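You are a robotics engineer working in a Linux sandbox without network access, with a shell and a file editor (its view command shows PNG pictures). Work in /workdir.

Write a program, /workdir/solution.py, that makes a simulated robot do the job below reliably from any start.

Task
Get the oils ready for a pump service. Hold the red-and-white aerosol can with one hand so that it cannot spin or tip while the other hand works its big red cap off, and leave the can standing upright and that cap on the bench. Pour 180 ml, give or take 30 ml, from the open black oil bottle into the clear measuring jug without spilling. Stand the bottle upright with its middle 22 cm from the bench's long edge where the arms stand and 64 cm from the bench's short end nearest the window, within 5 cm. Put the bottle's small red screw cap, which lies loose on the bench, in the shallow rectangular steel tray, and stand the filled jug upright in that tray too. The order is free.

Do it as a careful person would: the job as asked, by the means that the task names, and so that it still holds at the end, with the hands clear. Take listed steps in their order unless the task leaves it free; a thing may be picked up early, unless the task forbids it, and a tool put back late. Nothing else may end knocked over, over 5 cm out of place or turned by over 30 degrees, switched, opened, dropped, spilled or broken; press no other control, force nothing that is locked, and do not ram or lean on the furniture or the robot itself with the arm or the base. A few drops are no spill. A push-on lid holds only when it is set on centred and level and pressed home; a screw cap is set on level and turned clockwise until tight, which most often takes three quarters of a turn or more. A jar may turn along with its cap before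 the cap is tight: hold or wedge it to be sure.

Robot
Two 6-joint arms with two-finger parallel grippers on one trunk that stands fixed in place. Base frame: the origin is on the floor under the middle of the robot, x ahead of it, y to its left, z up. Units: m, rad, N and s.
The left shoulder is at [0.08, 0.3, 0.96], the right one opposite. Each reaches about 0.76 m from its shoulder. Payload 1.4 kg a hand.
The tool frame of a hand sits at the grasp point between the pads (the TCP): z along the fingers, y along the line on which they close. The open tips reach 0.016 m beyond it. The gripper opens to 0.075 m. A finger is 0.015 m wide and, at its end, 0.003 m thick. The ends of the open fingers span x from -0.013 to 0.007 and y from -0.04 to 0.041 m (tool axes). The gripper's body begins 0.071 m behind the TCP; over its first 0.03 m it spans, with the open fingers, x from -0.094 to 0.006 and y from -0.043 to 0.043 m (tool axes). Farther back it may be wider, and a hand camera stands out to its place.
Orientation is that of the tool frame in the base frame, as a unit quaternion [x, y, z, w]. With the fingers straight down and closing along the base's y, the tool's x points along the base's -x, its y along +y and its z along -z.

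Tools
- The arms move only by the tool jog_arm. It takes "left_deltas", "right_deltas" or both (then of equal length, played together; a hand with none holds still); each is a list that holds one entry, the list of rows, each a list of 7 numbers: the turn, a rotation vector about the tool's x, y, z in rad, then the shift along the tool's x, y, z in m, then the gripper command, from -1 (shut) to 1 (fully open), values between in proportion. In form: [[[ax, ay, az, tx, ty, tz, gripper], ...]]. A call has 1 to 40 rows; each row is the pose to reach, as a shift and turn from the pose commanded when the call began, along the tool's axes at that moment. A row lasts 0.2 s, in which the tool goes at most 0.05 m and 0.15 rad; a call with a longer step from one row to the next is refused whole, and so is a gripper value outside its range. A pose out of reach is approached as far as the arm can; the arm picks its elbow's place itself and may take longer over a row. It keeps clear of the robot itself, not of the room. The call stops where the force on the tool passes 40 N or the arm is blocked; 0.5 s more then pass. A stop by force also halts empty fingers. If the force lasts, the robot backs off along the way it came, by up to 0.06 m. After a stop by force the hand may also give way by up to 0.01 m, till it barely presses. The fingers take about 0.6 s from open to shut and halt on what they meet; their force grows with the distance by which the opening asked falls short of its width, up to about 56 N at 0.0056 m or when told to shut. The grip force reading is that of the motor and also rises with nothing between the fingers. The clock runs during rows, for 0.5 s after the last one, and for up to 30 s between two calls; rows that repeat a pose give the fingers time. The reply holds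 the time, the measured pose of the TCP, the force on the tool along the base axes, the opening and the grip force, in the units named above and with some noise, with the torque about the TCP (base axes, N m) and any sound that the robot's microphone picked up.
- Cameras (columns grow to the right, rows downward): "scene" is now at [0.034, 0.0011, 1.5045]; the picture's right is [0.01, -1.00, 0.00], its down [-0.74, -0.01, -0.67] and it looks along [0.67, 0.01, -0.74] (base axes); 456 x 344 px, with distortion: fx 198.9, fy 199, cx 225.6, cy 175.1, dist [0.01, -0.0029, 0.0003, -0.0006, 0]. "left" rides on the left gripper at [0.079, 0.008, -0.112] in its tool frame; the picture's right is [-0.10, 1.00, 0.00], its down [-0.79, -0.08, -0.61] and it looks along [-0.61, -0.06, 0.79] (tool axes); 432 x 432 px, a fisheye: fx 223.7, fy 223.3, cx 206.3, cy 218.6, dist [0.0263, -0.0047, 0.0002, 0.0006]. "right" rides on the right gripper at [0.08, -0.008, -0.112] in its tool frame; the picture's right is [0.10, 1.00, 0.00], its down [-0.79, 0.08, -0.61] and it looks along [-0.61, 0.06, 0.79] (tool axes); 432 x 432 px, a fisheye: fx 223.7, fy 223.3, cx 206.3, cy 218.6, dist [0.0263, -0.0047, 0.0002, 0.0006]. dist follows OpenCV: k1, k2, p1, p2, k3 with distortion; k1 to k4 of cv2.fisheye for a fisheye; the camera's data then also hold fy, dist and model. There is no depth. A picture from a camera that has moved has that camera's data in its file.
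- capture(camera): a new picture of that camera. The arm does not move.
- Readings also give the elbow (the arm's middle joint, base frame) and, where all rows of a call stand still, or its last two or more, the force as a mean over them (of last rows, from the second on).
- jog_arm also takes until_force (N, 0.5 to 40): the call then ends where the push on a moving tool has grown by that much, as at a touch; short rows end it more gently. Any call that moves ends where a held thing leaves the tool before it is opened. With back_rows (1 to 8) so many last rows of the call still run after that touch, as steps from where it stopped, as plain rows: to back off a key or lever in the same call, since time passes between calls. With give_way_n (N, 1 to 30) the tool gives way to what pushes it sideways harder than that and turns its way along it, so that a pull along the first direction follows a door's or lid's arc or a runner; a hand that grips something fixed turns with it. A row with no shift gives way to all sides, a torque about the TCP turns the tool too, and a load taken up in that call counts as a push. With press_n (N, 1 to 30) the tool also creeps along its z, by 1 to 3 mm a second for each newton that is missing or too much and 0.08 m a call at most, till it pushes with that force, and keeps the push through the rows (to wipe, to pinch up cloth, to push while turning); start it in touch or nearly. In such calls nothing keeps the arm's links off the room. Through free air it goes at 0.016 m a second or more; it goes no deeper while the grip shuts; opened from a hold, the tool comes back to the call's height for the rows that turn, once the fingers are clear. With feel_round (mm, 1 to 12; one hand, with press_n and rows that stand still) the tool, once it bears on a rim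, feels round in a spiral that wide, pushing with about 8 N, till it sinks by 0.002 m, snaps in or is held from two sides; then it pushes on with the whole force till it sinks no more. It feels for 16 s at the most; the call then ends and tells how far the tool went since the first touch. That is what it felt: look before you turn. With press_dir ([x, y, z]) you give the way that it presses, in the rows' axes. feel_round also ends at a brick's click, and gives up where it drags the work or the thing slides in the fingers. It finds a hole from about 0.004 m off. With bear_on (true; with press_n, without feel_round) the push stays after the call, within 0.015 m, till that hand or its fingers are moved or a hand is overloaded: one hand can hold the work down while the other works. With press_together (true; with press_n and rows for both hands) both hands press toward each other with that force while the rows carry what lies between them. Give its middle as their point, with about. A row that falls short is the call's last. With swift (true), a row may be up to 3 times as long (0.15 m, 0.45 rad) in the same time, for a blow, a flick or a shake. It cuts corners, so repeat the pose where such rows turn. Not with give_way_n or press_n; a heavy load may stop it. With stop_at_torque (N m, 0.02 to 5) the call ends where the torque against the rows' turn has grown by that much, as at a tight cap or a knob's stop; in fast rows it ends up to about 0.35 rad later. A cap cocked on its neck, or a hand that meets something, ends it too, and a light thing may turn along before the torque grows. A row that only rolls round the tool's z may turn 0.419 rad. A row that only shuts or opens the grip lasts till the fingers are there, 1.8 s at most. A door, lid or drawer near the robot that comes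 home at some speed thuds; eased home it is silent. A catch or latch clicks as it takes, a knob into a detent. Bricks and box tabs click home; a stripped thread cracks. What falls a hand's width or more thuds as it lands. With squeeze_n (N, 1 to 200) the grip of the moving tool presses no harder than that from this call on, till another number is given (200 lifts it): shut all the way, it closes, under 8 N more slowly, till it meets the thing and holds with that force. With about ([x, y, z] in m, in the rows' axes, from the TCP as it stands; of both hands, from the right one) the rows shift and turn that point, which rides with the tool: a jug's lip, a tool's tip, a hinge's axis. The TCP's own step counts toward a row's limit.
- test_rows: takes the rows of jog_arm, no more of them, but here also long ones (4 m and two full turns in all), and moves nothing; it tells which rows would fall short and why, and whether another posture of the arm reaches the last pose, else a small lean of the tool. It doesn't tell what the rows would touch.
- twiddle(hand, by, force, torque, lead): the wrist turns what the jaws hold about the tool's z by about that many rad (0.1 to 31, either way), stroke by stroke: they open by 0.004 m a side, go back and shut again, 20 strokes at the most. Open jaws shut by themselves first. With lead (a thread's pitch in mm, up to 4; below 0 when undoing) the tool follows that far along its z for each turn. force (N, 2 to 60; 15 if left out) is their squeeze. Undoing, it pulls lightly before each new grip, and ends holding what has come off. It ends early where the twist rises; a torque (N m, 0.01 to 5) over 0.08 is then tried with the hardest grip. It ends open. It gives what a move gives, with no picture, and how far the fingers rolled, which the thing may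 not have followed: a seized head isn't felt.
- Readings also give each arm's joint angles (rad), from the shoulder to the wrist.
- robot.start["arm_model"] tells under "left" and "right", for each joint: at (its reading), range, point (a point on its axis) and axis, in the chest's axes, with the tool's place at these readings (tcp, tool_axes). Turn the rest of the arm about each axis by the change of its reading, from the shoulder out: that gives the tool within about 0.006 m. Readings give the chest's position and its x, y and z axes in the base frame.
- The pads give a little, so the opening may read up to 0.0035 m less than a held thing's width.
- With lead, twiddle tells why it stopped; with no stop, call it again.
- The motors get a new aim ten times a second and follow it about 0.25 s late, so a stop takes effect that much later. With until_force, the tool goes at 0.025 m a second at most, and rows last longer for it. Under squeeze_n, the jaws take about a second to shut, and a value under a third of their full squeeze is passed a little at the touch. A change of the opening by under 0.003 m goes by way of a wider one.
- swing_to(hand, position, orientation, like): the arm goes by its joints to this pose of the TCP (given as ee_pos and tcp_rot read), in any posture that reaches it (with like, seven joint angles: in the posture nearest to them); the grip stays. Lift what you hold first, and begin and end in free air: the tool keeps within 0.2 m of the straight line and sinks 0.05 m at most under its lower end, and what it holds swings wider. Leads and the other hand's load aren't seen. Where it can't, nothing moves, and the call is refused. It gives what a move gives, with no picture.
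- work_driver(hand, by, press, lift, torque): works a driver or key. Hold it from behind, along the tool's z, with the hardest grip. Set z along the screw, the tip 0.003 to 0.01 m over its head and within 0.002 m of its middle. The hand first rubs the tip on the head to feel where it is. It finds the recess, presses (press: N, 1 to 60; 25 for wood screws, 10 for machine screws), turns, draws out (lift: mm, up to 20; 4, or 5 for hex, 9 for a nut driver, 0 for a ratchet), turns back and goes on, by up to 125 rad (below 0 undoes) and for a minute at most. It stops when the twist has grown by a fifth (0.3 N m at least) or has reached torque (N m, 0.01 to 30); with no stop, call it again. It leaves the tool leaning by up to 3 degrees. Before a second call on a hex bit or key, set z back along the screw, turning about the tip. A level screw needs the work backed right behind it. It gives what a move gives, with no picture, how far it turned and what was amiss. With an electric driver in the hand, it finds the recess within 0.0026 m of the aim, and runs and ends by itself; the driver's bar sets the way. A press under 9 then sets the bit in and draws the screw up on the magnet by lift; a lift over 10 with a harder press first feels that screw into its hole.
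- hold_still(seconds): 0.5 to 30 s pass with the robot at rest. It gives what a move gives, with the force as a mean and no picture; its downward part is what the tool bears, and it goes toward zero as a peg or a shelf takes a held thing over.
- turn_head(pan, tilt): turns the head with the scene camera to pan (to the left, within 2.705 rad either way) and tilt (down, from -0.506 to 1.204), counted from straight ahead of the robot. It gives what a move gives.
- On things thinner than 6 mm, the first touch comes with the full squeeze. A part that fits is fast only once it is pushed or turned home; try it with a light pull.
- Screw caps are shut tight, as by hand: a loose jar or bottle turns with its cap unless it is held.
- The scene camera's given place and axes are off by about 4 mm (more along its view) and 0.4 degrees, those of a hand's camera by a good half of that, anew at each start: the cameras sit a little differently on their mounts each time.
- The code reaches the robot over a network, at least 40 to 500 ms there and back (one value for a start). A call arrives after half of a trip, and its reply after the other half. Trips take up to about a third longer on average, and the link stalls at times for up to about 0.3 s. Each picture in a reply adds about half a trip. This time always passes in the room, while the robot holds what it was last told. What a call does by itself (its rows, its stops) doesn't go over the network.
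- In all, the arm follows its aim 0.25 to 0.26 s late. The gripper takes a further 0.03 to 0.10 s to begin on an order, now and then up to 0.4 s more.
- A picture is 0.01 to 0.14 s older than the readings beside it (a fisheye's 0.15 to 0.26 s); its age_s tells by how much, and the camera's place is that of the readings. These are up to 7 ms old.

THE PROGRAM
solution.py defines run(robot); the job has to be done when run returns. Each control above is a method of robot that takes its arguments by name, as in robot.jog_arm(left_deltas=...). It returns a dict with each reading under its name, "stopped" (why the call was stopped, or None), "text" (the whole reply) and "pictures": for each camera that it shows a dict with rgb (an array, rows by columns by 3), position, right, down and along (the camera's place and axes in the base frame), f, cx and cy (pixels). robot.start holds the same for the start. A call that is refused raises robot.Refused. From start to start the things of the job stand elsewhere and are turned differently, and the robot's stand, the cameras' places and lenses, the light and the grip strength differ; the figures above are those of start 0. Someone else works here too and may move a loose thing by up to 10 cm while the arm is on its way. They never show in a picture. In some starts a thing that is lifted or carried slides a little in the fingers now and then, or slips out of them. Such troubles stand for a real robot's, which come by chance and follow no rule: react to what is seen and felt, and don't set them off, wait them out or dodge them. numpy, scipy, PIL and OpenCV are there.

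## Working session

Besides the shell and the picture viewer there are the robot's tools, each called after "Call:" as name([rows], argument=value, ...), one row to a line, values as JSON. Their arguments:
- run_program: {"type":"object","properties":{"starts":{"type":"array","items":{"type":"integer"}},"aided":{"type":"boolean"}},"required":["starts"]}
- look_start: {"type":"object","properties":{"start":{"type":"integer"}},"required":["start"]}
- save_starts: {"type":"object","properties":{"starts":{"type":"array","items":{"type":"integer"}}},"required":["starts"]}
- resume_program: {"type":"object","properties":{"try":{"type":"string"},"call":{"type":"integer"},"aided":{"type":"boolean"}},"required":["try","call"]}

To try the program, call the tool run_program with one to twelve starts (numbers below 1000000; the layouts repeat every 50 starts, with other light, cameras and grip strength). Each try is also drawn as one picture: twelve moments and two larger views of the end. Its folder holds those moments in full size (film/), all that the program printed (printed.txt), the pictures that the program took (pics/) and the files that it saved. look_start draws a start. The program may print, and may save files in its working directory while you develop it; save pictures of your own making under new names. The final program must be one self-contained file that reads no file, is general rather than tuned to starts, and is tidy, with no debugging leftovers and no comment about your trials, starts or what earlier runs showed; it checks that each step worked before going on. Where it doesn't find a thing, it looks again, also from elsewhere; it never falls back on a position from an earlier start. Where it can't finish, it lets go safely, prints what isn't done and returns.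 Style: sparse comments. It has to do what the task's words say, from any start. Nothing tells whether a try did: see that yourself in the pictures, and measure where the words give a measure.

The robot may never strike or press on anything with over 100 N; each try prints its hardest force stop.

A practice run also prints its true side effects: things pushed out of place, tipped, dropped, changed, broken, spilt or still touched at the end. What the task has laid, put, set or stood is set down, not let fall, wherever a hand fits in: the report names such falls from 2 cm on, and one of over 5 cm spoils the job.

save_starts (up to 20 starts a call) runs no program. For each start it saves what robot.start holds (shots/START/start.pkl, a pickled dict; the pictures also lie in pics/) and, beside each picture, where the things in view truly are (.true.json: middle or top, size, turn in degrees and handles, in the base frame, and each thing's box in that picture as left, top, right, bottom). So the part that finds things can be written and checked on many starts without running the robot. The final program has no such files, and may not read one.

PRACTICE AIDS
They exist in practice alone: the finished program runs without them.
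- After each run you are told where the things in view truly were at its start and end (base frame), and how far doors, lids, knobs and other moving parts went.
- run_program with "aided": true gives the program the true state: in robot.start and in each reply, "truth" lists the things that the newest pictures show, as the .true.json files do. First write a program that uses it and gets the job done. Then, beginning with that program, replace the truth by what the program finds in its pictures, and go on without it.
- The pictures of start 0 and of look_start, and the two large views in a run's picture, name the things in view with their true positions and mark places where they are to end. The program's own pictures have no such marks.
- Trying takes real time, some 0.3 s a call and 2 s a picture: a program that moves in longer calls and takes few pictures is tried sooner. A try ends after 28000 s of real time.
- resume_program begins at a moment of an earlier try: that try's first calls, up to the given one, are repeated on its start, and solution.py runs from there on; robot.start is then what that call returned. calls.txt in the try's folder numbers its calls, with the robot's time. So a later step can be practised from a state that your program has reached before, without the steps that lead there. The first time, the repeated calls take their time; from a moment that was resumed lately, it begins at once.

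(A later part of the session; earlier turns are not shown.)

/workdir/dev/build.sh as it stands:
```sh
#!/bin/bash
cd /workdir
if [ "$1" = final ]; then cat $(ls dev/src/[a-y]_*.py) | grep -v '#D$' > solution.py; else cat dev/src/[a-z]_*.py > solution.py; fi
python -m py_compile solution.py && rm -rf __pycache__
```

```bash
cd /workdir; cat dev/src/a_geo.py dev/src/b_kin.py dev/src/c_things.py dev/src/d_plan.py dev/src/z_debug.py
```

```text
"""Uncaps the aerosol can, pours 180 ml of oil, and puts the bottle, its cap and the jug in their places."""
import itertools
from collections import Counter
from dataclasses import dataclass, replace

import cv2
import numpy as np
from scipy.spatial import cKDTree
from scipy.spatial.transform import Rotation

BENCH_Z = 0.78
UP = np.array([0., 0., 1.])
SIDES = ('left', 'right')


class Trouble(Exception):
    """A step did not work and may be tried again."""


class Cramped(Trouble):
    """No way was found with the clearance asked for."""


# ---------------------------------------------------------------- geometry

def rot(v):
    v = np.asarray(v, float)
    return Rotation.from_rotvec(v.reshape(-1, 3)).as_matrix().reshape(v.shape + (3,))


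def rotvec(R):
    return Rotation.from_matrix(R.reshape(-1, 3, 3)).as_rotvec().reshape(R.shape[:-1])


def turn(axis, angle):
    return rot(np.multiply.outer(angle, np.eye(3)[axis]))


def dot(a, b):
    return np.einsum('...i,...i', a, b)


def heading(angle):
    return np.stack([np.cos(angle), np.sin(angle), np.zeros_like(angle)], -1)


def bearing(v):
    return np.arctan2(v[..., 1], v[..., 0])


def wrap(angle, period=2 * np.pi):
    return (angle + period / 2) % period - period / 2


def apart(a, b):
    return np.hypot(*(np.asarray(a)[:2] - np.asarray(b)[:2]))


def grid(*axes):
    return np.stack(np.meshgrid(*axes, indexing='ij'), -1).reshape(-1, len(axes))


def aimed(azimuth, dip, roll=0.):
    """Tool axes for fingers that point along an azimuth and dip below the horizontal."""
    return turn(2, azimuth) @ turn(1, np.pi / 2 + np.asarray(dip)) @ turn(2, roll)


def pose(p, R):
    p, R = np.asarray(p, float), np.asarray(R)
    T = np.zeros(np.broadcast_shapes(p.shape[:-1], R.shape[:-2]) + (4, 4))
    T[..., :3, :3], T[..., :3, 3], T[..., 3, 3] = R, p, 1
    return T


def moved(T, shift):
    return pose(T[..., :3, 3] + shift, T[..., :3, :3])


def apply(T, points):
    return points @ np.swapaxes(T[..., :3, :3], -1, -2) + T[..., None, :3, 3]


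def offset(a, b):
    """Shift and turn from pose a to pose b, in base axes."""
    return np.concatenate([b[..., :3, 3] - a[..., :3, 3], rotvec(b[..., :3, :3] @ np.swapaxes(a[..., :3, :3], -1, -2))], -1)


def nudged(T, d):
    return pose(T[..., :3, 3] + d[..., :3], rot(d[..., 3:]) @ T[..., :3, :3])


def line(a, b, step=0.02, swing=0.07):
    d = offset(a, b)
    n = int(max(np.linalg.norm(d[:3]) / step, np.linalg.norm(d[3:]) / swing)) + 1
    return nudged(a, np.outer(np.arange(1, n + 1) / n, d))


def lines(*poses):
    return np.concatenate([poses[0][None]] + [line(a, b) for a, b in zip(poses, poses[1:])])


# ---------------------------------------------------------------- the arms

UPPER, FORE, KINK, WRIST = 0.264, 0.2522, 0.240, 0.0736
TCP_FROM_WRIST = np.array([0.044, 0., 0.167])
BASE = {'left': np.array([0.06, 0.3, 0.96]), 'right': np.array([0.06, -0.3, 0.96])}
LOW = np.array([-2.58, -1.53, 0.245, -1.535, -1.535, -2.059])
HIGH = np.array([2.58, 2.05, 3.05, 1.535, 1.535, 2.059])
STIFFNESS = np.array([80, 80, 80, 20, 10, 10])
OPEN = 0.075
CAMERA_ON_HAND = np.array([0.08, 0., -0.112])


def chain(side, q):
    """The joints' places and axes, and the tool's pose."""
    A = turn(2, q[..., 0])
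    upper, fore, B = (A @ turn(1, a) for a in (q[..., 1], q[..., 1] + q[..., 2] - KINK, q[..., 1:4].sum(-1)))
    shoulder = BASE[side] + 0.02 * A[..., 0]
    elbow = shoulder + UPPER * upper[..., 2]
    pitch = elbow + FORE * fore[..., 2]
    wrist = pitch + WRIST * B[..., 2]
    R = B @ turn(0, q[..., 4]) @ turn(2, q[..., 5])
    places = np.stack([BASE[side] + 0 * wrist, shoulder, elbow, pitch, wrist, wrist], -2)
    axes = np.stack([A[..., 2], A[..., 1], A[..., 1], A[..., 1], B[..., 0], R[..., 2]], -2)
    return places, axes, pose(wrist + R @ TCP_FROM_WRIST, R)


def fk(side, q):
    return chain(side, np.asarray(q, float))[2]


def ik(side, T):
    """Joint angles for tool poses; out of reach, the elbow comes out beyond its range."""
    R = T[..., :3, :3]
    wrist = T[..., :3, 3] - R @ TCP_FROM_WRIST - BASE[side]
    swing = bearing(wrist)
    M = turn(2, -swing) @ R
    yaw = -np.arcsin(np.clip(M[..., 1, 2], -1, 1))
    pitch = wrap(np.arctan2(M[..., 0, 2], M[..., 2, 2]) - 2) + 2
    N = turn(0, -yaw) @ turn(1, -pitch) @ M
    r = np.hypot(wrist[..., 0], wrist[..., 1]) - 0.02 - WRIST * np.sin(pitch)
    h = wrist[..., 2] - WRIST * np.cos(pitch)
    c = np.clip((r * r + h * h - UPPER ** 2 - FORE ** 2) / (2 * UPPER * FORE), -1, 1)
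    bend = np.arccos(c)
    shoulder = np.arctan2(r, h) - np.arctan2(FORE * np.sin(bend), UPPER + FORE * c)
    return np.stack([swing, shoulder, bend + KINK, pitch - shoulder - bend - KINK, yaw, bearing(N[..., 0])], -1)


def slack(q):
    """How far the nearest joint is from the end of its useful range."""
    return np.minimum(q - LOW - [0, 0, 0.33, 0, 0, 0], HIGH - q).min(-1)


def sag(side, q, point):
    """How far the joints yield to each newton that hangs at a point."""
    places, axes, _ = chain(side, q)
    return -np.cross(axes, point[..., None, :] - places)[..., 2] / STIFFNESS


def finger(width, sign):
    rows = ((0.014, -0.008, 0.003), (0., -0.019, 0.007), (-0.02, -0.037, 0.012), (-0.04, -0.055, 0.018), (-0.055, -0.093, 0.024), (-0.071, -0.094, 0.024))
    return np.array([(x, sign * (width / 2 + y), z) for z, top, thick in rows
                     for x in np.linspace(0.007, top, 2 + int(-top / 0.022)) for y in (0, thick)])


def palm(width):
    half = max(0.043, width / 2 + 0.024)
    return grid(np.linspace(-0.094, 0.008, 5), np.linspace(-half, half, 5), [-0.071, -0.105])


def hand_balls(width):
    """Spheres (x, y, z, radius) in the tool frame that outline a hand and its camera."""
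    points = np.vstack([finger(width, 1), finger(width, -1), palm(width)])
    balls = [(-0.044, 0, -0.13, 0.031), (-0.044, 0, -0.17, 0.033), (0.08, 0, -0.123, 0.021), (0.035, 0, -0.125, 0.02), (0, 0, -0.125, 0.02)]
    return np.vstack([np.c_[points, np.zeros(len(points))], balls])


def arm_balls(side, q, hand):
    """Centres and radii of spheres that outline the arm, with the given ones on its tool."""
    places, axes, T = chain(side, q)
    shoulder, elbow, pitch, wrist = (places[..., i, :] for i in (1, 2, 3, 4))
    knee = pitch - 0.245 * (turn(2, q[..., 0]) @ turn(1, q[..., 1] + q[..., 2]))[..., 2]
    back = -axes[..., 4, :]
    links = [shoulder + (elbow - shoulder) * t for t in (0.4, 0.7, 1)] + [knee + (pitch - knee) * t for t in (0.05, 0.3, 0.5, 0.68, 0.85, 1)]
    links += [wrist + 0.06 * back, pitch + 0.045 * back]
    return np.concatenate([np.stack(links, -2), apply(T, hand[:, :3])], -2), np.r_[[0.055] * 5, [0.042] * 6, hand[:, 3]]


def hand_solids(width):
    """Convex parts of a hand, in the tool frame, as its own camera sees them."""
    body = grid([-0.15, -0.01], [-0.035, 0.035], [-0.1, -0.2])
    return [finger(width, 1), finger(width, -1), palm(width), body]


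def arm_solids(side, q, width):
    centres, radii = arm_balls(side, q, hand_balls(width)[-5:])
    corners = grid(*[[-1, 0, 1]] * 3)[np.arange(27) != 13]
    corners = 1.15 * corners / np.linalg.norm(corners, axis=1, keepdims=True)
    return list(centres[:, None] + radii[:, None, None] * corners) + [apply(fk(side, q), part) for part in hand_solids(width)[:3]]


# ---------------------------------------------------------------- the things

CAN_R, CAN_TOP, BIG_CAP_FOOT, BIG_CAP_H = 0.033, 0.161, 0.130, 0.046
JUG_H, JUG_FLOOR, JUG_INNER, JUG_WALL, JUG_TAPER = 0.145, 0.0025, 0.0475, 0.002, 0.075
TRAY_X, TRAY_Y, TRAY_H, TRAY_FLOOR = 0.092, 0.065, 0.022, 0.002
MOUTH = 0.218

# Upright blocks with rounded corners: x, y, half length, half width, corner radius, bottom, top.
BLOCKS = {kind: np.array(blocks, float) for kind, blocks in {
    'can': [(0, 0, 0, 0, CAN_R, 0, BIG_CAP_FOOT + BIG_CAP_H)],
    'open can': [(0, 0, 0, 0, CAN_R, 0, CAN_TOP)],
    'big cap': [(0, 0, 0, 0, CAN_R, 0, BIG_CAP_H)],
    'small cap': [(0, 0, 0, 0, 0.02, 0, 0.022)],
    'bottle': [(0, 0, 0.0415, 0.012, 0.017, 0, 0.166), (0, 0, 0.027, 0.006, 0.019, 0.166, 0.19), (0, 0, 0, 0, 0.018, 0.19, 0.223)],
    'jug': [(0, 0, 0, 0, 0.052, 0, 0.035), (0, 0, 0, 0, 0.061, 0.035, JUG_H), (0.08, 0, 0.021, 0.01, 0, 0.03, 0.14), (-0.058, 0, 0, 0, 0.014, 0.125, JUG_H)],
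    'tray': [(x, 0, 0, TRAY_Y, 0.003, 0, TRAY_H) for x in (-TRAY_X, TRAY_X)] + [(0, y, TRAY_X, 0, 0.003, 0, TRAY_H) for y in (-TRAY_Y, TRAY_Y)],
    'clutter': [(1, 0, 1, 2, 0, 0, 0.14)],
}.items()}


def section(half_x, half_y, radius, z, n=24):
    u = heading((np.arange(n) + 0.5) * 2 * np.pi / n)
    return np.sign(u) * [half_x, half_y, 0] + radius * u + z * UP


def skin(kind):
    """Points on the surface of a thing, in its own frame."""
    rings = [section(hx, hy, r, z, 12) + [x, y, 0] for x, y, hx, hy, r, z0, z1 in BLOCKS[kind]
             for z in np.linspace(z0, z1, 2 + int((z1 - z0) / 0.045))]
    sides = [(ring + np.roll(ring, 1, 0))[::3] / 2 for ring in rings]
    return np.vstack(rings + sides + [rings[0] / 2])


@dataclass(eq=False)
class Thing:
    """at is the middle of its foot, oil the depth in it, and sure whether a hand camera has last seen it there."""
    kind: str
    at: np.ndarray
    yaw: float = 0.
    oil: float = 0.
    sure: bool = False

    @property
    def frame(self):
        return pose(self.at, turn(2, self.yaw))

    @property
    def middle(self):
        return self.at + 0.5 * BLOCKS[self.kind][:, 6].max() * UP

    def gap(self, points):
        local, blocks = (points - self.at) @ turn(2, self.yaw), BLOCKS[self.kind]
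        dx, dy = (np.abs(local[..., i, None] - blocks[:, i]) - blocks[:, i + 2] for i in (0, 1))
        flat = np.hypot(np.maximum(dx, 0), np.maximum(dy, 0)) + np.minimum(np.maximum(dx, dy), 0) - blocks[:, 4]
        high = local[..., 2, None] - blocks[:, 6]
        return (np.hypot(np.maximum(flat, 0), np.maximum(high, 0)) + np.minimum(np.maximum(flat, high), 0)).min(-1)


@dataclass
class Grips:
    """Ways to take one kind of thing: tool poses in its frame, and the level or downward ways in to them."""
    poses: np.ndarray
    ways: np.ndarray
    merit: np.ndarray
    opening: float
    width: float
    tolerance: float = 0.005


AZIMUTHS = np.arange(48) * np.pi / 24


def camera_drop(dip):
    return 0.098 * np.cos(dip) - 0.11 * np.sin(dip)


def can_grips():
    azimuth, dip = grid(AZIMUTHS, [0.14, 0.22, 0.3]).T
    p = np.outer(np.maximum(camera_drop(dip) + 0.021, 0.085), UP) - 0.003 * heading(azimuth)
    return Grips(pose(p, aimed(azimuth, dip)), 0.1 * heading(azimuth), -0.04 * dip, OPEN, 0.065)


def bottle_grips():
    azimuth, dip = grid([0, np.pi], [0.15, 0.25, 0.35, 0.45]).T
    p = np.outer(np.maximum(camera_drop(dip) + 0.032, 0.09), UP) - (0.003 + 0.045 * dip[:, None]) * heading(azimuth)
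    return Grips(pose(p, aimed(azimuth, dip)), 0.1 * heading(azimuth), -0.02 * dip, OPEN, 0.057)


def neck_grips():
    azimuth, dip = grid(AZIMUTHS, [0.35, 0.55, 0.75]).T
    return Grips(pose(0.215 * UP - 0.003 * heading(azimuth), aimed(azimuth, dip)), 0.06 * heading(azimuth) - 0.04 * UP, 0 * dip, 0.065, 0.032)


def small_cap_grips():
    azimuth, dip = grid(AZIMUTHS, [0.73, 0.88, 1.05, 1.25]).T
    return Grips(pose(0.02 * UP - 0.005 * heading(azimuth), aimed(azimuth, dip)), 0.015 * heading(azimuth) - 0.07 * UP, 0 * dip, 0.065, 0.0385, 0.0025)


def jug_grips():
    """Pinches on the wall, away from the handle and the spout."""
    azimuth, dip, side = grid(AZIMUTHS[np.abs(np.cos(AZIMUTHS)) > 0.7], [0.5, 0.62, 0.75, 0.95], [-1, 1]).T
    depth = np.minimum(0.006 + 0.016 * dip, 0.018)
    p = (JUG_INNER + JUG_TAPER * (JUG_H - 0.018)) * heading(azimuth + side * np.pi / 2) + np.outer(JUG_H - depth, UP)
    p += (0.5 * (depth + 0.007 / np.cos(dip)) / np.tan(dip) - 0.007)[:, None] * heading(azimuth)
    R = turn(2, azimuth) @ turn(0, -side * JUG_TAPER) @ aimed(0., dip)
    merit = -0.02 * np.sin(azimuth) ** 2 - 0.05 * np.maximum(0.75 - dip, 0)
    return Grips(pose(p, R), np.outer(np.ones_like(dip), -0.065 * UP), merit, 0.04, 0.0055, 0.0045)


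# ---------------------------------------------------------------- planning

class Space:
    """What an arm has to keep clear of."""

    def __init__(self, things, other_arm=None):
        self.things, self.other_arm = things, other_arm

    def gap(self, centres, radii):
        gaps = [(thing.gap(centres) - radii).min(-1) for thing in self.things] + [np.ones(centres.shape[:-2])]
        if self.other_arm is not None:
            points, sizes = self.other_arm
            for group in (sizes == 0, sizes > 0):
                distance, nearest = cKDTree(points[group]).query(centres, distance_upper_bound=0.15)
                gaps.append((distance - np.r_[sizes[group], 0][nearest] - radii).min(-1) - 0.008)
        return np.min(gaps, 0)

    def rate(self, side, paths, hand, enough=0.04):
        """For each path of tool poses: its clearance, with a little added for joints far from their ends."""
        q = ik(side, paths)
        free = slack(q).min(-1)
        score = np.full(len(paths), -1.)
        for part in np.array_split(np.flatnonzero(free > 0.04), 1 + q.size // 3000):
            if len(part):
                gap = self.gap(*arm_balls(side, q[part], hand)).min(-1)
                score[part] = np.minimum(gap, enough) + 0.04 * (np.minimum(free[part], 0.3) - 0.3)
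        return score

    def route(self, side, start, goal, hand, level, margin=0.035):
        """Tool poses from start to goal, straight if level is set, else by the joints."""
        def leg(a, b):
            if level:
                return line(a, b)
            qa, qb = ik(side, a), ik(side, b)
            n = int(max(np.abs(qb - qa).sum() / 0.13, np.abs(qb - qa)[:3].max() / 0.06)) + 1
            return fk(side, qa + np.outer(np.arange(1, n + 1) / n, qb - qa))

        def room(poses):
            q = ik(side, poses)
            centres, radii = arm_balls(side, q, hand)
            gap = np.minimum(self.gap(centres, radii), (centres[..., 2] - radii).min(-1) - BENCH_Z)
            return np.where(slack(q) > -0.03, gap, -1)

        def detours():
            yield []
            for z in np.arange(0.84, 1.26, 0.04):
                yield [moved(T, (z - T[2, 3]) * UP) for T in (start, goal) if T[2, 3] < z - 0.01]
            rng, whole = np.random.default_rng(0), offset(start, goal)
            for spread in np.linspace(0.3, 1.3, 150):
                yield [moved(nudged(start, whole * (t + spread * rng.uniform(-0.3, 0.3))), spread * rng.uniform([-0.15, -0.15, 0], [0.12, 0.15, 0.3])) for t in (0, 1)]

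        ends = np.array([start, goal])
        at_ends, best = room(ends), (-1, None)
        for vias in detours():
            if vias and (room(np.array(vias)) < 0).any():
                continue
            stops = [start, *vias, goal]
            legs = [leg(a, b) for a, b in zip(stops, stops[1:])]
            path = np.concatenate(legs)
            away = np.linalg.norm(path[:, None, :3, 3] - ends[:, :3, 3], axis=-1)
            short = (room(path) - np.minimum((at_ends - 0.003 + 0.2 * away).min(-1), margin)).min()
            if short > best[0]:
                best = short, legs
            if short >= 0:
                break
        if best[0] < -0.4 * margin:
            raise Cramped('no free way for the arm')
        return best[1]



import pickle, traceback, time
LOG, TRUTH, JOB = [], {}, []
HALF = {'can': .081, 'open can': .081, 'big cap': .023, 'small cap': .011, 'bottle': .1115, 'jug': .0725, 'tray': .011}


def show(a):
    if isinstance(a, (tuple, list)): return '(' + ' '.join(map(show, a)) + ')'
    if isinstance(a, np.ndarray): return '[' + ' '.join('%.1f' % (1000 * v) for v in a.ravel()) + ']'
    return '%.4g' % a if isinstance(a, float) else str(a)


def note(*a):
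    open('log.txt', 'a').write(' '.join(map(show, a)) + '\n')


def told(find):
    kind = find.thing.kind; t = TRUTH.get(kind.replace('open ', '')); s = '%.2f/%.2f' % (find.quality, find.share)
    if t is None: return s + show(find.thing.at)
    per = {'jug': 2 * np.pi, 'bottle': np.pi, 'tray': np.pi}.get(kind)
    return s + '<%.0f %.0f %.0f%s>' % (*(1e3 * (find.thing.at + HALF[kind] * UP - t[:3])), ' %.0fd' % np.degrees(wrap(find.thing.yaw - t[3], per)) if per else '')


def told2(sight, cues, frame, shift):
    return '%.2f/%.2f' % tuple(sight.match(cues, (frame @ pose(shift, np.eye(3)))[None], 0.001)[:, 0])


def note_move(arm, part):
    now, s = arm.job.now, arm.side
    e = offset(arm.pose, arm.aim) * [1, 1, 1, .0573, .0573, .0573]
    who = [f.name for f in traceback.extract_stack()[-6:-2]]
    LOG.append(dict(kind='move', side=s, commands=ik(s, part), q=ik(s, arm.read), load=arm.load, held=arm.held and arm.held.kind, hold=arm.hold, clock=now['clock'], who=who, opening=arm.opening, force=now[s + '_force'], torque=now[s + '_wrist_torque']))
    note('   ~', s[0], who[-2] + '.' + who[-1], now['clock'], arm.pose[:3, 3], 'e', e, 'F', now[s + '_force'], 'w', arm.width, now['stopped'] or '', now.get('heard') or '')
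    if now['stopped']: note('STOP', now['stopped'], now['text'][:300])
    if now.get('heard'): note('HEARD', now['heard'])


def note_view(job, camera, reply, view):
    seen = {}; tag = '.'.join(f.name for f in traceback.extract_stack()[-4:-2])
    for t in reply.get('truth', []):
        if t['name'].startswith('front'): TRUTH['edge'], TRUTH['end'] = t['top'][0] - .125, t['top'][1] - .73
        if 'centre' not in t or 'size' not in t: continue
        k = {'motor oil bottle': 'bottle', 'measuring jug': 'jug', 'penetrating oil can': 'can', 'steel parts tray': 'tray'}.get(t['name'])
        if t['name'] == 'lid': k = 'big cap' if t['size'][0] > .05 else 'small cap'
        if k is None: continue
        yaw = np.radians(t['yaw'])
        seen[k] = TRUTH[k] = np.r_[np.array(t['centre']) - (k == 'jug') * .012 * heading(yaw), yaw, t.get('tilt', 0)]
    LOG.append(dict(kind='view', camera=camera, tag=tag, picture=reply['pictures'][camera], T=view.T, truth=dict(TRUTH), seen=seen, clock=job.now['clock'], now={k: v for k, v in job.now.items() if k not in ('pictures', 'text', 'truth')},
                    x=job.calibration.x.copy(), things={k: (t.kind, t.at.copy(), t.yaw, t.oil) for k, t in job.things.items()},
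                    arms={s: dict(q=ik(s, a.pose), held=a.held and a.held.kind, hold=a.hold, width=a.width) for s, a in job.arms.items()}))
    held = [(a.held.kind, seen[k][:3] - apply(a.pose @ a.hold, HALF[k] * UP[None])[0], 'tilt', seen[k][4]) for a in job.arms.values() for k in seen if a.held is not None and a.held is job.things.get(k)]
    note('view', sum(e['kind'] == 'view' for e in LOG) - 1, camera, tag, *held)


plain_run = run


def run(robot):
    try:
        plain_run(robot)
    except Exception:
        note('CRASH', traceback.format_exc()); print('CRASH')
    note('cpu', time.process_time())
    pickle.dump(LOG, open('log.pkl', 'wb'))
```

```bash
cd /workdir; cat dev/src/e_camera.py dev/src/f_reg.py dev/src/g_gauge.py; cat dev/lg.sh dev/pl.sh
```

```text
# ---------------------------------------------------------------- cameras

def blur(image, sigma):
    return cv2.GaussianBlur(image, (0, 0), sigma)


def masked_blur(image, mask, sigma):
    return blur(image * mask, sigma) / (blur(mask, sigma) + 1e-4)


def sample(image, uv, mode=cv2.INTER_LINEAR):
    flat = np.asarray(uv, np.float32).reshape(-1, 2)
    rows = np.resize(flat, (len(flat) // 1024 + 1, 1024, 2))
    values = cv2.remap(image, rows, None, mode, borderMode=cv2.BORDER_REPLICATE).reshape((-1,) + image.shape[2:])
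    return values[:len(flat)].reshape(uv.shape[:-1] + image.shape[2:])


class View:
    """A picture with its lens. read is the camera's pose as reported, T the corrected one."""

    def __init__(self, picture):
        self.rgb = picture['rgb'].astype(np.float32)
        u, _, vt = np.linalg.svd(np.array([picture['right'], picture['down'], picture['along']], float).T)
        self.read = self.T = pose(picture['position'], u @ vt)
        self.f = np.float32([picture['f'], picture.get('fy', picture['f'])])
        self.c = np.float32([picture['cx'], picture['cy']])
        self.k = np.float32(picture['dist'])
        self.fisheye = picture['model'] == 'fisheye'
        lit = np.ones(self.rgb.shape[:2], bool)
        self.free = lit.astype(np.float32)
        if self.fisheye:
            lit = np.linalg.norm(self.pixels - self.c, axis=-1) < 1.07 * self.f[0]
        self.free, self.covers = np.pad(lit[2:-2, 2:-2], 2).astype(np.float32), []

    @property
    def eye(self):
        return self.T[:3, 3]

    @property
    def pixels(self):
        return np.stack(np.meshgrid(*map(np.arange, self.free.shape[::-1])), -1)

    def stretch(self, a):
        k = self.k
        return 1 + a * (k[0] + a * (k[1] + a * (k[2] + a * k[3] if self.fisheye else k[4])))

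    def project(self, points, T=None):
        T = self.T if T is None else T
        return self.lens((points - T[:3, 3]) @ T[:3, :3])

    def lens(self, X):
        r = np.hypot(X[..., 0], X[..., 1]) + 1e-12
        angle = np.arctan2(r, X[..., 2])
        if not self.fisheye:
            angle = np.tan(np.minimum(angle, 1.15))
        return X[..., :2] * (angle * self.stretch(angle ** 2) / r)[..., None] * self.f + self.c

    def rays(self, uv):
        """Unit directions in the camera's axes."""
        m = (uv - self.c) / self.f
        angle = r = np.hypot(m[..., 0], m[..., 1]) + 1e-12
        for _ in range(5):
            angle = r / self.stretch(angle ** 2)
        if not self.fisheye:
            angle = np.arctan(angle)
        return np.concatenate([m * (np.sin(angle) / r)[..., None], np.cos(angle)[..., None]], -1)

    def inside(self, points):
        return sample(self.free, self.project(points)) > 0.99

    def without(self, solids):
        """The free part of the picture, less what these convex clouds of points cover."""
        free = self.free.copy()
        for points in solids:
            local = (points - self.eye) @ self.T[:3, :3]
            local = local[local[:, 2] > 0.01]
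            if len(local) > 2:
                hull = cv2.convexHull(np.float32(local[:, :2] / local[:, 2:]))[:, 0]
                rim = np.linspace(hull, np.roll(hull, -1, 0), 8, axis=1).reshape(-1, 2)
                corners = np.rint(self.lens(np.c_[rim, np.ones(len(rim))])).astype(np.int32)
                cv2.fillPoly(free, [corners], 0)
                cv2.polylines(free, [corners], True, 0, 9 if self.fisheye else 4)
        return free


# ---------------------------------------------------------------- calibration on the bench's texture

RES = 0.0025
PLANE = np.stack(np.meshgrid(np.arange(0.15, 1.2, RES), np.arange(-1.05, 0.9, RES), [BENCH_Z], indexing='ij'), -1)[:, :, 0]


def log_grey(rgb):
    return np.log(rgb.mean(-1) + 8)


def texture(image, ok, fine, wide):
    mask = ok.astype(np.float32)
    detail = masked_blur(image, mask, fine) - masked_blur(image, mask, wide)
    return mask * detail / np.sqrt(masked_blur(detail ** 2, mask, wide) + 0.015 ** 2)


def align_roughly(view, bench, known, reach=14, half=11):
    """Turns a hand camera's pose until patches of its picture match the map of the bench."""
    h, w = view.free.shape
    uv = view.pixels[::2, ::2] + 0.5
    local = view.rays(uv)
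    rays = local @ view.T[:3, :3].T
    hits = view.eye + rays * ((BENCH_Z - view.eye[2]) / np.minimum(rays[..., 2:], -1e-3))
    cells = ((hits - PLANE[0, 0]) / RES)[..., [1, 0]]
    ok = (sample(known.astype(np.float32), cells) > 0.9) & (rays[..., 2] < -0.15)
    free = view.free[::2, ::2] > 0
    expected = texture(sample(blur(bench, 1), cells), ok, 0.8, 4)
    seen = np.pad(texture(cv2.resize(log_grey(view.rgb), (w // 2, h // 2), interpolation=cv2.INTER_AREA), free, 0.8, 4), reach)
    matches, at = [], []
    for i, j in itertools.product(range(half, h // 2 - half, 10), range(half, w // 2 - half, 10)):
        patch = np.s_[i - half:i + half + 1, j - half:j + half + 1]
        if ok[patch].mean() > 0.6 and free[patch].mean() > 0.5:
            match = cv2.matchTemplate(seen[i - half:i + half + 1 + 2 * reach, j - half:j + half + 1 + 2 * reach], expected[patch], cv2.TM_CCORR)
            matches.append(cv2.dilate(np.maximum(match, 0) ** 2, np.ones((3, 3))))
            at.append((i, j))
    if len(at) < 4:
        return view.T
    rows, columns = np.array(at).T
    steps = np.radians(np.arange(-10, 10.1, 0.67))
    turns = grid(steps, steps, steps[::2])
    turns = rot(turns[np.linalg.norm(turns, axis=1) < 0.18])
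    shift = np.rint((view.project(local[rows, columns] @ turns, np.eye(4)) - uv[rows, columns]) / 2).astype(int) + reach
    within = np.clip(shift, 0, 2 * reach)
    score = (np.array(matches)[np.arange(len(at)), within[..., 1], within[..., 0]] * (within == shift).all(-1)).sum(1)
    return view.T @ pose([0, 0, 0], turns[score.argmax()])


def align(view, T, bench, known, scene_eye):
    """The hand camera's pose that best matches the map, its information, and how it hangs on the scene camera's pose."""
    def usable(points, T):
        near = np.linalg.norm((points - T[:3, 3])[..., :2], axis=-1) < 4.5 * (T[2, 3] - BENCH_Z)
        return near & (sample(view.free, view.project(points, T)) > 0.99)

    rows, columns = np.nonzero(known[::4, ::4] & usable(PLANE[::4, ::4], T))
    if len(rows) < 50:
        return None
    box = np.s_[max(4 * rows.min() - 8, 0):4 * rows.max() + 8, max(4 * columns.min() - 8, 0):4 * columns.max() + 8]
    points, grey = PLANE[box], blur(log_grey(view.rgb), 0.6)
    prior = np.diag([0.008 ** -2] * 3 + [0.06 ** -2] * 3)

    def jacobian(slope, rays):
        g = np.c_[slope, -(slope * rays[:, :2]).sum(1) / rays[:, 2]]
        return np.hstack([g, np.cross(rays, g)])

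    for fine, wide in [(3.5, 12)] * 4 + [(2, 7)] * 4 + [(1.3, 5)] * 4:
        ok = known[box] & usable(points, T)
        a, b = texture(bench[box], ok, 0.8 * fine, wide), texture(sample(grey, view.project(points, T)), ok, fine, wide)
        match = blur(a * b, 2 * wide) / np.sqrt(blur(a * a, 2 * wide) * blur(b * b, 2 * wide) + 1e-4)
        weight = np.clip(match, 0.05, 0.9) ** 2
        weight = weight / (1 - weight) * cv2.erode(ok.astype(np.uint8), np.ones((5, 5)))
        use = weight > 0.02
        if use.sum() < 100:
            return None
        slope, rays, residual = np.stack(np.gradient((a + b) / 2, RES), -1)[use], points[use] - T[:3, 3], (b - a)[use]
        far = ((rays ** 2).sum(1) / rays[:, 2] / 0.5) ** 2
        J = jacobian(slope, rays)
        weighted = J.T * (weight[use] / (1 + (residual / 0.7) ** 2) / (1 + far) / (30 * fine ** 2))
        information = weighted @ J
        T = nudged(T, np.linalg.solve(information + prior, 1.3 * weighted @ residual - prior @ offset(view.T, T)))
    note('   match', (match[ok] > 0.6).mean())  #D
    if (match[ok] > 0.6).mean() < 0.2:
        return None
    return T, information, np.linalg.solve(information + 0.01 * prior, weighted @ jacobian(slope, points[use] - scene_eye))


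class Calibration:
    """Each arm's joint offsets and each camera's mounting error, fitted to aligned hand pictures."""
    SIGMA = np.r_[np.tile(np.r_[0.02, 0.02, 0.03, 0.05, 0.03, 0.04, [0.002] * 3, [0.003] * 3], 2), [0.002] * 3, [0.002] * 3]
    NOISE = np.diag([0.0015 ** 2] * 3 + [0.004 ** 2] * 3)

    def __init__(self):
        self.x, self.looks = np.zeros(30), []

    def offsets(self, side):
        return self.x[12 * SIDES.index(side):][:6]

    def count(self, side):
        return sum(look[0] == side for look in self.looks)

    def correct(self, side, q, T):
        return fk(side, q + self.offsets(side)) @ np.linalg.inv(fk(side, q)) @ T

    def hand_camera(self, side, q, T):
        mount = self.x[12 * SIDES.index(side) + 6:][:6]
        return self.correct(side, q, T) @ pose(mount[:3], rot(mount[3:]))

    def scene_camera(self, T):
        return T @ pose(self.x[24:27], rot(self.x[27:]))

    def add(self, side, q, read, found, information, coupling):
        weight = np.linalg.inv(np.linalg.inv(information + np.eye(6)) + self.NOISE)
        self.looks.append((side, q, read, found, weight, coupling, self.x[24:].copy()))
        for _ in range(4):
            normal, pull = np.diag(self.SIGMA ** -2), -self.x / self.SIGMA ** 2
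            for side, q, read, found, weight, coupling, scene_then in self.looks:
                T = self.hand_camera(side, q, read)
                places, axes, _ = chain(side, q + self.offsets(side))
                J, k = np.zeros((6, 30)), 12 * SIDES.index(side)
                J[:, k:k + 6] = np.vstack([np.cross(axes, T[:3, 3] - places).T, axes.T])
                J[:, k + 6:k + 12] = np.kron(np.eye(2), T[:3, :3])
                J[:, 24:] = -coupling
                residual = offset(T, found) + coupling @ (self.x[24:] - scene_then)
                weight = weight / (1 + residual @ weight @ residual / 40)
                normal += J.T @ weight @ J
                pull += J.T @ weight @ residual
            self.x = self.x + np.linalg.solve(normal, pull)



# ---------------------------------------------------------------- the oil's level

GLARE = np.log(190)


def millilitres(depth):
    low, high = JUG_INNER, JUG_INNER + JUG_TAPER * depth
    return 1e6 * np.pi * depth * (low * low + low * high + high * high) / 3


def oil_band(view, at, most):
    """The heights of the foot and the top of the amber band on the jug's near wall, looked for up to a given depth."""
    step = 0.00025
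    heights = np.arange(-0.016, most + 0.016, step)[:, None, None]
    around = heading(bearing(view.eye - at) + np.linspace(-0.75, 0.75, 41))
    wall = view.project(at + (JUG_INNER + JUG_TAPER * heights) * around + (JUG_FLOOR + heights) * UP)
    r, g, b = (sample(np.ascontiguousarray(channel), wall) for channel in logs(view))

    def rise(image):
        slope = np.gradient(cv2.GaussianBlur(image, (1, 0), 0, sigmaY=4), step, axis=0)
        return np.sort(slope, axis=1)[:, 6:-6].mean(1)

    heights, up, down = heights.ravel(), rise(g - b + 1.5 * np.maximum(g, GLARE)), -rise(r - b + 2 * (r - g))
    foot = np.argmax(up * (np.abs(heights - 0.001) < 0.007))
    top = np.argmax(down * (heights > heights[foot] + 0.003) * (heights < heights[foot] + most))
    note('gauge', heights[foot] * 1e3, heights[top] * 1e3, up[foot], down[top])  #D
    return (heights[foot], heights[top]) if up[foot] > 25 and down[top] > 25 else None
#!/bin/bash
# key lines of a run's log
grep -v '   ~' /workdir/runs/$1/log.txt | grep -E "${2:-^==|TROUBLE|STOP|HEARD|CRASH|NOT FOUND|^closed|^place|^review .|^spot|^meet|register failed|^cpu|^edges|Error}" | cut -c1-${3:-170}
#!/bin/bash
grep -E "^pour [0-9]|^view|^from the|too little" /workdir/runs/$1/log.txt | awk '/^view/{v=$2} /^pour/{printf "%s:%.0f/%.0f ",v,$3,$4} /^from|too little/{print "\n"$0}'; echo
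```

```bash
cd /workdir; cat dev/src/f_see.py; dev/build.sh; wc -l solution.py
```

```text
# ---------------------------------------------------------------- recognising things by their outlines

def logs(view):
    return np.moveaxis(np.log(view.rgb + 8), -1, 0)


def redness(view):
    r, g, b = logs(view)
    return np.clip((r - g - 0.6 * np.abs(g - b) - 0.15) / 0.6, 0, 1)


def darkness(view):
    return np.clip((5.2 - np.log(view.rgb.max(-1) + 8)) / 1.3, 0, 1)


def brightness(view):
    return np.log(view.rgb.mean(-1) + 8)


def against_clutter(view, image, floor, share):
    """The fine detail of an image, and a scale that grows where there is much of it."""
    detail = image - masked_blur(image, view.free, 4)
    return detail, np.sqrt(floor ** 2 + share * blur(detail ** 2, 5))


def sheen(view):
    return np.divide(*against_clutter(view, brightness(view), 0.04, 4))


def pinkness(view):
    r, g, b = logs(view)
    return np.divide(*against_clutter(view, r - g - 0.5 * (g - b), 0.015, 2))


def greenness(view):
    """The green tint that is left once the picture's colour cast is taken out."""
    r, g, b = logs(view)
    green, terms = g - (r + b) / 2, np.stack([np.ones_like(g), r - b, (r - b) ** 2, g], -1)
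    use = lit = (view.free > 0) & (g > 4) & (g < 5.4)
    for _ in range(3):
        tint = np.clip(green - terms @ np.linalg.lstsq(terms[use], green[use], rcond=None)[0], -0.06, 0.06)
        use = lit & (np.abs(tint) < 0.03)
    return tint / against_clutter(view, blur(tint, 1), 0.01, 3)[1]


def oiliness(view):
    r, g, b = logs(view)
    amber = 0.3 * r + 0.7 * g - b
    return np.clip((amber - np.median(amber[view.free > 0]) - 0.04) / 0.25, 0, 1)


@dataclass
class Cue:
    """Short pieces of line on a thing along which a channel of the picture steps (an outline) or stands out (a stripe)."""
    channel: object
    contrast: float
    weight: float
    points: np.ndarray
    steps: np.ndarray
    breadth: np.ndarray
    faces: np.ndarray = None
    either_way: bool = False


def pieces(starts, edges, step=0.012):
    counts = np.ceil(np.linalg.norm(edges, axis=1) / step).astype(int)
    k = np.repeat(np.arange(len(edges)), counts)
    part = np.concatenate([np.arange(n) + 0.5 for n in counts])
    steps = edges[k] / counts[k, None]
    return k, starts[k] + part[:, None] * steps, steps


def outline(channel, contrast, weight, sections, breadth=1e-6, joined=()):
    """The outline of a solid made of stacked sections: its edges between a face toward the eye and one away.

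    Where an end (0 the lower, -1 the upper) is joined to more of the thing, only its near side shows.
    """
    rings = np.array([section(*s) for s in sections])
    along, up = np.roll(rings, -1, 1) - rings, np.diff(rings, axis=0)
    sides = np.cross(along[:-1] + along[1:], up + np.roll(up, -1, 1))
    sides /= np.linalg.norm(sides, axis=-1, keepdims=True)
    faces = np.concatenate([0 * sides[:1] - UP, sides, 0 * sides[:1] + UP])
    outward = (faces[:-1] + faces[1:]) / 2
    for end in joined:
        outward[end], faces[end] = faces[end], 0
    starts, edges, outward, one, other = (np.concatenate(parts).reshape(-1, 3) for parts in (
        (rings, rings[:-1]), (along, up), (outward, sides), (faces[:-1], sides), (faces[1:], np.roll(sides, 1, 1))))
    k, points, steps = pieces(starts, edges)
    return Cue(channel, contrast, weight, points, steps, breadth * outward[k], np.array([one[k], other[k]]))


def stripe(channel, contrast, weight, curves, outward=0., upward=0.):
    curves = np.asarray(curves)
    _, points, steps = pieces(curves[:, :-1].reshape(-1, 3), np.diff(curves, axis=1).reshape(-1, 3))
    return Cue(channel, contrast, weight, points, steps, outward * heading(bearing(points)) + upward * UP)


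def loop(*shape):
    ring = section(*shape)
    return [np.vstack([ring, ring[:1]])]


def round_sections(*radii_and_heights):
    return [(0, 0, r, z) for r, z in radii_and_heights]


def cap_cue(weight, foot, joined=()):
    return outline(redness, 1, weight, round_sections((0.0325, foot), (0.0325, foot + 0.042), (0.029, foot + BIG_CAP_H)), joined=joined)


def band_cue(weight):
    return outline(redness, 1, weight, round_sections((CAN_R, 0.004), (CAN_R, 0.016)), joined=(0, -1))


MARKS = [(JUG_INNER + JUG_TAPER * z) * heading(np.linspace(-1.65, -1.35, 5)) + z * UP for z in (0.038, 0.068, 0.096, 0.122)]
JUG_TURN_CUES = [stripe(pinkness, 0.8, 0.7, MARKS, upward=0.002), stripe(greenness, 0.7, 0.3, [[(0.093, 0, 0.04), (0.091, 0, 0.125)]], outward=0.004)]
CUES = {
    'can': [cap_cue(0.65, BIG_CAP_FOOT, [0]), band_cue(0.35)],
    'open can': [band_cue(0.6),
                 replace(outline(brightness, 0.3, 0.4, round_sections((CAN_R, 0.02), (CAN_R, 0.128), (0.028, 0.14), (0.016, 0.149))), either_way=True)],
    'big cap': [cap_cue(1, 0)],
    'small cap': [outline(redness, 1, 1, round_sections((0.0196, 0), (0.0196, 0.0195), (0.018, 0.022)))],
    'bottle': [outline(darkness, 0.7, 1, [(0.037, 0.006, 0.019, 0), (0.0393, 0.008, 0.019, 0.006), (0.0393, 0.008, 0.019, 0.1525), (0.027, 0.005, 0.019, 0.167),
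                                          (0.0075, 0.002, 0.019, 0.186), (0, 0, 0.0165, 0.198), (0, 0, 0.0165, 0.2115)])],
    'jug': [stripe(sheen, 0.6, 0.35, loop(0, 0, 0.044, 0.003, 40), outward=0.004),
            outline(greenness, 0.7, 0.26, round_sections((0.049, 0), (0.06, JUG_H))),
            stripe(sheen, 0.5, 0.14, loop(0, 0, 0.058, JUG_H, 48)),
            stripe(brightness, 0.06, 0.15, loop(0, 0, 0.044, 0.003, 40), outward=0.004),
            outline(sheen, -0.5, 0.1, round_sections((0.045, 0.01), (0.055, 0.14)))],
    'tray': [stripe(brightness, -0.25, 0.7, loop(TRAY_X - 0.007, TRAY_Y - 0.007, 0.008, 0.011), upward=0.009),
             stripe(brightness, 0.2, 0.3, loop(TRAY_X - 0.007, TRAY_Y - 0.007, 0.008, TRAY_H))],
}


def cues_of(thing):
    if thing.oil < 0.004:
        return CUES[thing.kind]
    oil = round_sections((JUG_INNER, JUG_FLOOR), (JUG_INNER + JUG_TAPER * thing.oil, JUG_FLOOR + thing.oil))
    return [outline(oiliness, 0.6, 0.7, oil, 0.001)] + [replace(cue, weight=0.75 * cue.weight) for cue in CUES['jug'][1:3]]


YAWS = {'bottle': AZIMUTHS[:24:4], 'tray': AZIMUTHS[:24:2]}
JUG_TURNS = np.arange(96) * np.pi / 48
PITCH = {'can': 0.01, 'open can': 0.008, 'big cap': 0.01, 'small cap': 0.008, 'bottle': 0.014, 'jug': 0.004, 'tray': 0.008}


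@dataclass
class Find:
    thing: Thing
    score: float
    share: float

    @property
    def quality(self):
        return self.score / max(self.share, 0.4)


class Sight:
    """A view with the parts left out that other things may cover."""

    def __init__(self, view, covers=()):
        self.view, self.free, self.maps = view, view.without(covers), {}

    def channel(self, function, sigma):
        if (function, sigma) not in self.maps:
            image = masked_blur(function(self.view).astype(np.float32), self.free, sigma)
            self.maps[function, sigma] = np.where(self.free > 0, image, np.nan)
        return self.maps[function, sigma]

    def evidence(self, cue, frames, spread):
        """For each frame, the share of the cue that is borne out, and the share that is in view."""
        view, local = self.view, (np.linalg.inv(frames) @ self.view.T).astype(np.float32)
        eyes = local[:, :3, 3]
        chosen = np.ones((len(frames), len(cue.points)), bool)
        if cue.faces is not None:
            chosen = np.not_equal(*(eyes @ face.T > (face * cue.points).sum(1) for face in cue.faces))
        i, k = np.nonzero(chosen)
        ray = cue.points.astype(np.float32)[k] - eyes[i]
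        across = np.cross(cue.steps.astype(np.float32)[k], ray)
        size, distance = np.sqrt(dot(across, across)) + 1e-12, np.sqrt(dot(ray, ray))
        pixels = max(1., round(2 * spread * view.f[0] / np.linalg.norm(eyes, axis=1).mean()) / 2)
        lean = dot(across, cue.breadth.astype(np.float32)[k]) / size
        reach = np.abs(lean) + distance * (pixels * (1 if cue.faces is not None else 2) / view.f[0])
        across *= (np.copysign(reach, lean) / size)[:, None]
        ray, across = (np.einsum('nj,nji->ni', v, local[i, :3, :3]) for v in (ray, across))
        image = self.channel(cue.channel, 0.7 * pixels)
        inner, outer = (sample(image, view.lens(ray + sign * across)) for sign in (-1, 1))
        response = inner - outer if cue.faces is not None else sample(image, view.lens(ray)) - (inner + outer) / 2
        response = np.abs(response) if cue.either_way else response
        length, seen = size / distance ** 2, np.isfinite(response)
        total = np.bincount(i, length, len(frames)) + 1e-9
        return np.array([np.bincount(i[seen], share, len(frames)) / total for share in (length[seen] * np.tanh(response[seen] / cue.contrast), length[seen])])

    def match(self, cues, frames, spread):
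        """How well things at these frames fit the picture, and how much of them is in view."""
        parts = np.array_split(frames, 1 + len(frames) // 1500)
        return np.hstack([sum(cue.weight * self.evidence(cue, part, spread) for cue in cues) for part in parts])

    def refine(self, thing, spread=0.004, lift=0.):
        """The best fit near a thing's place. With lift, the error that the camera's place may have, it is drawn to that place."""
        cues, start = cues_of(thing), np.r_[thing.at, thing.yaw]
        pull = 0.004 / np.square(lift * np.array([1.2, 1.2, 1, 7])) if lift else np.zeros(4)

        def merit(x, sharp):
            return self.match(cues, standing(x), sharp)[0] - np.square(x - start) @ pull

        x = climb(merit, start, [spread, spread, lift, 25 * spread * (thing.kind in YAWS)], spread)
        return Find(replace(thing, at=x[:3], yaw=x[3]), *self.match(cues, standing(x[None]), 0.001)[:, 0])

    def search(self, thing, places, count=3):
        """The best fits of a thing among places on the bench, best first."""
        yaws, spread, finds = YAWS.get(thing.kind, [thing.yaw]), 0.6 * PITCH[thing.kind], []
        trials = np.c_[np.repeat(places, len(yaws), 0), np.tile(yaws, len(places))]
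        score = self.match(cues_of(thing)[:3 if thing.kind == 'jug' else 1], standing(trials), spread)[0]
        for _ in range(count):
            x = trials[score.argmax()]
            score[np.linalg.norm(trials[:, :3] - x[:3], axis=1) < 0.025] = -1
            finds.append(self.refine(replace(thing, at=x[:3], yaw=x[3]), spread))
        return sorted(finds, key=lambda find: -find.score)

    def jug_turn(self, at):
        """How well the jug's marks and handle fit each of the turns it may have."""
        score = self.match(JUG_TURN_CUES, pose(at, turn(2, JUG_TURNS)), 0.002)[0]
        return score - np.median(score)


def climb(merit, start, sigma, spread):
    """Cross-entropy search, which sharpens the pictures as it closes in."""
    rng, x, scatter = np.random.default_rng(0), np.array(start, float), np.diag(np.square(sigma))
    for sharp in np.geomspace(spread, 0.0007, 8).tolist() + [0.0007] * 3:
        trials = rng.multivariate_normal(x, scatter, 100)
        best = trials[np.argsort(-merit(trials, sharp))[:12]]
        scatter, x = 0.25 * scatter + 0.75 * (best - x).T @ (best - x) / 12, best.mean(0)
    return x


def standing(x):
    return pose(x[..., :3], turn(2, x[..., 3]))


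def border(view, lines, inward):
    """How much brighter the picture is just inside each line than just outside it."""
    grey = blur(brightness(view), 0.5)
    inner, outer = (sample(grey, view.project(lines + sign * inward)) for sign in (1, -1))
    seen = view.inside(lines + inward) & view.inside(lines - inward)
    return np.array([np.median(step[ok]) if ok.sum() > 10 else 0. for step, ok in zip(inner - outer, seen)])


def first_border(places, steps, least):
    strong = np.flatnonzero(steps > least)
    if not len(strong):
        raise Trouble("the bench's edges were not found")
    weights = np.maximum(steps - 0.5 * steps[strong[0]:strong[0] + 20].max(), 0) * (np.abs(np.arange(len(steps)) - strong[0]) < 25)
    return places @ weights / weights.sum()


def bench_edge(view):
    """The x of the bench's long edge next to the robot."""
    xs = np.arange(0.6, 0.2, -0.001)
    return first_border(xs, border(view, grid(xs, np.arange(-0.6, 0.3, 0.01), [BENCH_Z]).reshape(len(xs), -1, 3), np.array([0.004, 0, 0])), 0.25)


def bench_end(view, edge):
    """The y of the bench's short end on the right, where the window is."""
    ys = np.arange(-0.55, -1.05, -0.001)
    lines = grid(ys, edge + np.arange(0.02, 0.5, 0.01), [BENCH_Z]).reshape(len(ys), -1, 3)[..., [1, 0, 2]]
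    return first_border(ys, border(view, lines, np.array([0, 0.006, 0])), 0.1)
1922 solution.py
```

Call:
run_program(starts=[36,55], aided=true)

```text
start 36: the program ran to its end; ended at 1029 s after 458 calls; force stops 0; side effects: none; picture: runs/016_start36/film.png
truly, at the start (base frame, m): penetrating oil can middle [0.525, -0.289, 0.861], turned 76.0 degrees; motor oil bottle middle [0.589, -0.121, 0.891], turned 179.0 degrees; measuring jug middle [0.661, 0.078, 0.852], turned -89.0 degrees; front strip of the bench top [0.565, -0.09, 0.78], turned -90.0 degrees; lid middle [0.55, -0.03, 0.791], turned -90.0 degrees; steel parts tray middle [0.53, 0.349, 0.791], turned -56.0 degrees; steel parts tray top [0.53, 0.349, 0.782], turned -56.0 degrees; lid middle [0.525, -0.289, 0.933], turned 76.0 degrees; clutch rotor middle [0.675, 0.625, 0.84], turned to -0.0 degrees (shut 0.0, open 360.0); short T-spanner middle [0.794, 0.46, 0.786], turned 18.0 degrees
truly, at the end (base frame, m): penetrating oil can middle [0.529, -0.296, 0.861], turned 71.0 degrees; motor oil bottle middle [0.655, -0.175, 0.891], turned 156.0 degrees; measuring jug middle [0.553, 0.304, 0.866], turned -97.0 degrees; front strip of the bench top [0.565, -0.09, 0.78], turned -90.0 degrees; lid middle [0.502, 0.391, 0.792], turned -72.0 degrees; steel parts tray middle [0.53, 0.349, 0.791], turned -56.0 degrees; steel parts tray top [0.53, 0.349, 0.782], turned -56.0 degrees
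truly, parts that move: clutch rotor turns from 0 (shut) to 360 (open) degrees: -0 at the start, -0 to -0 on the way, -0 at the end; primer bulb slides from 0 (shut) to 6 (open) mm: -0 at the start, -0 to -0 on the way, -0 at the end; clutch drum turns from 0 (shut) to 360 (open) degrees: 0 at the start, 0 to 0 on the way, 0 at the end; clutch rotor turns from 0 (shut) to 360 (open) degrees: -0 at the start, -0 to -0 on the way, -0 at the end; clutch rotor turns from 0 (shut) to 360 (open) degrees: 0 at the start, 0 to 0 on the way, 0 at the end; choke lever turns from 0 (shut) to 60 (open) degrees: 0 at the start, 0 to 0 on the way, 0 at the end
Not done: standing the jug in the tray.
Not seen standing in its place at the end: the jug.
The jug holds about 184 ml.

start 55: the program ran to its end; ended at 689 s after 382 calls; force stops 0; side effects: none; picture: runs/016_start55/film.png
truly, at the start (base frame, m): penetrating oil can middle [0.491, -0.299, 0.861], turned -8.0 degrees; motor oil bottle middle [0.593, -0.132, 0.891], turned 49.0 degrees; measuring jug middle [0.499, 0.086, 0.852], turned -12.0 degrees; front strip of the bench top [0.465, -0.09, 0.78], turned -90.0 degrees; lid middle [0.45, -0.03, 0.791], turned -90.0 degrees; steel parts tray middle [0.446, 0.297, 0.791], turned -167.0 degrees; steel parts tray top [0.446, 0.297, 0.782], turned -167.0 degrees; lid middle [0.491, -0.299, 0.933], turned -8.0 degrees; short T-spanner middle [0.694, 0.46, 0.786], turned 18.0 degrees; 24 mm spanner middle [0.63, -0.422, 0.787], turned -88.0 degrees; clutch rotor middle [0.575, 0.625, 0.84], turned to -0.0 degrees (shut 0.0, open 360.0); stripped engine middle [0.601, 0.647, 0.844], turned -90.0 degrees; loose clutch middle [0.796, 0.271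, 0.785], turned -90.0 degrees; primer bulb middle [0.545, 0.688, 0.873], slid to -0.0 (shut 0.0, open 0.006)
truly, at the end (base frame, m): penetrating oil can middle [0.497, -0.307, 0.861], turned -13.0 degrees; motor oil bottle middle [0.571, -0.176, 0.891], turned 2.0 degrees; measuring jug middle [0.497, 0.306, 0.854], turned 29.0 degrees; front strip of the bench top [0.465, -0.09, 0.78], turned -90.0 degrees; lid middle [0.39, 0.278, 0.792], turned -113.0 degrees; steel parts tray middle [0.447, 0.297, 0.791], turned -167.0 degrees; steel parts tray top [0.447, 0.297, 0.782], turned -167.0 degrees; primer bulb middle [0.545, 0.688, 0.873], slid to -0.0 (shut 0.0, open 0.006); choke lever middle [0.587, 0.721, 0.893], turned to 0.0 degrees (shut 0.0, open 60.0); clutch rotor middle [0.575, 0.625, 0.84], turned to -0.0 degrees (shut 0.0, open 360.0)
truly, parts that move: clutch rotor turns from 0 (shut) to 360 (open) degrees: -0 at the start, -0 to -0 on the way, -0 at the end; primer bulb slides from 0 (shut) to 6 (open) mm: -0 at the start, -0 to -0 on the way, -0 at the end; choke lever turns from 0 (shut) to 60 (open) degrees: 0 at the start, 0 to 0 on the way, 0 at the end; clutch drum turns from 0 (shut) to 360 (open) degrees: 0 at the start, 0 to 0 on the way, 0 at the end; clutch rotor turns from 0 (shut) to 360 (open) degrees: -0 at the start, -0 to -0 on the way, -0 at the end; clutch rotor turns from 0 (shut) to 360 (open) degrees: 0 at the start, 0 to 0 on the way, 0 at the end
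The jug holds about 175 ml.
```

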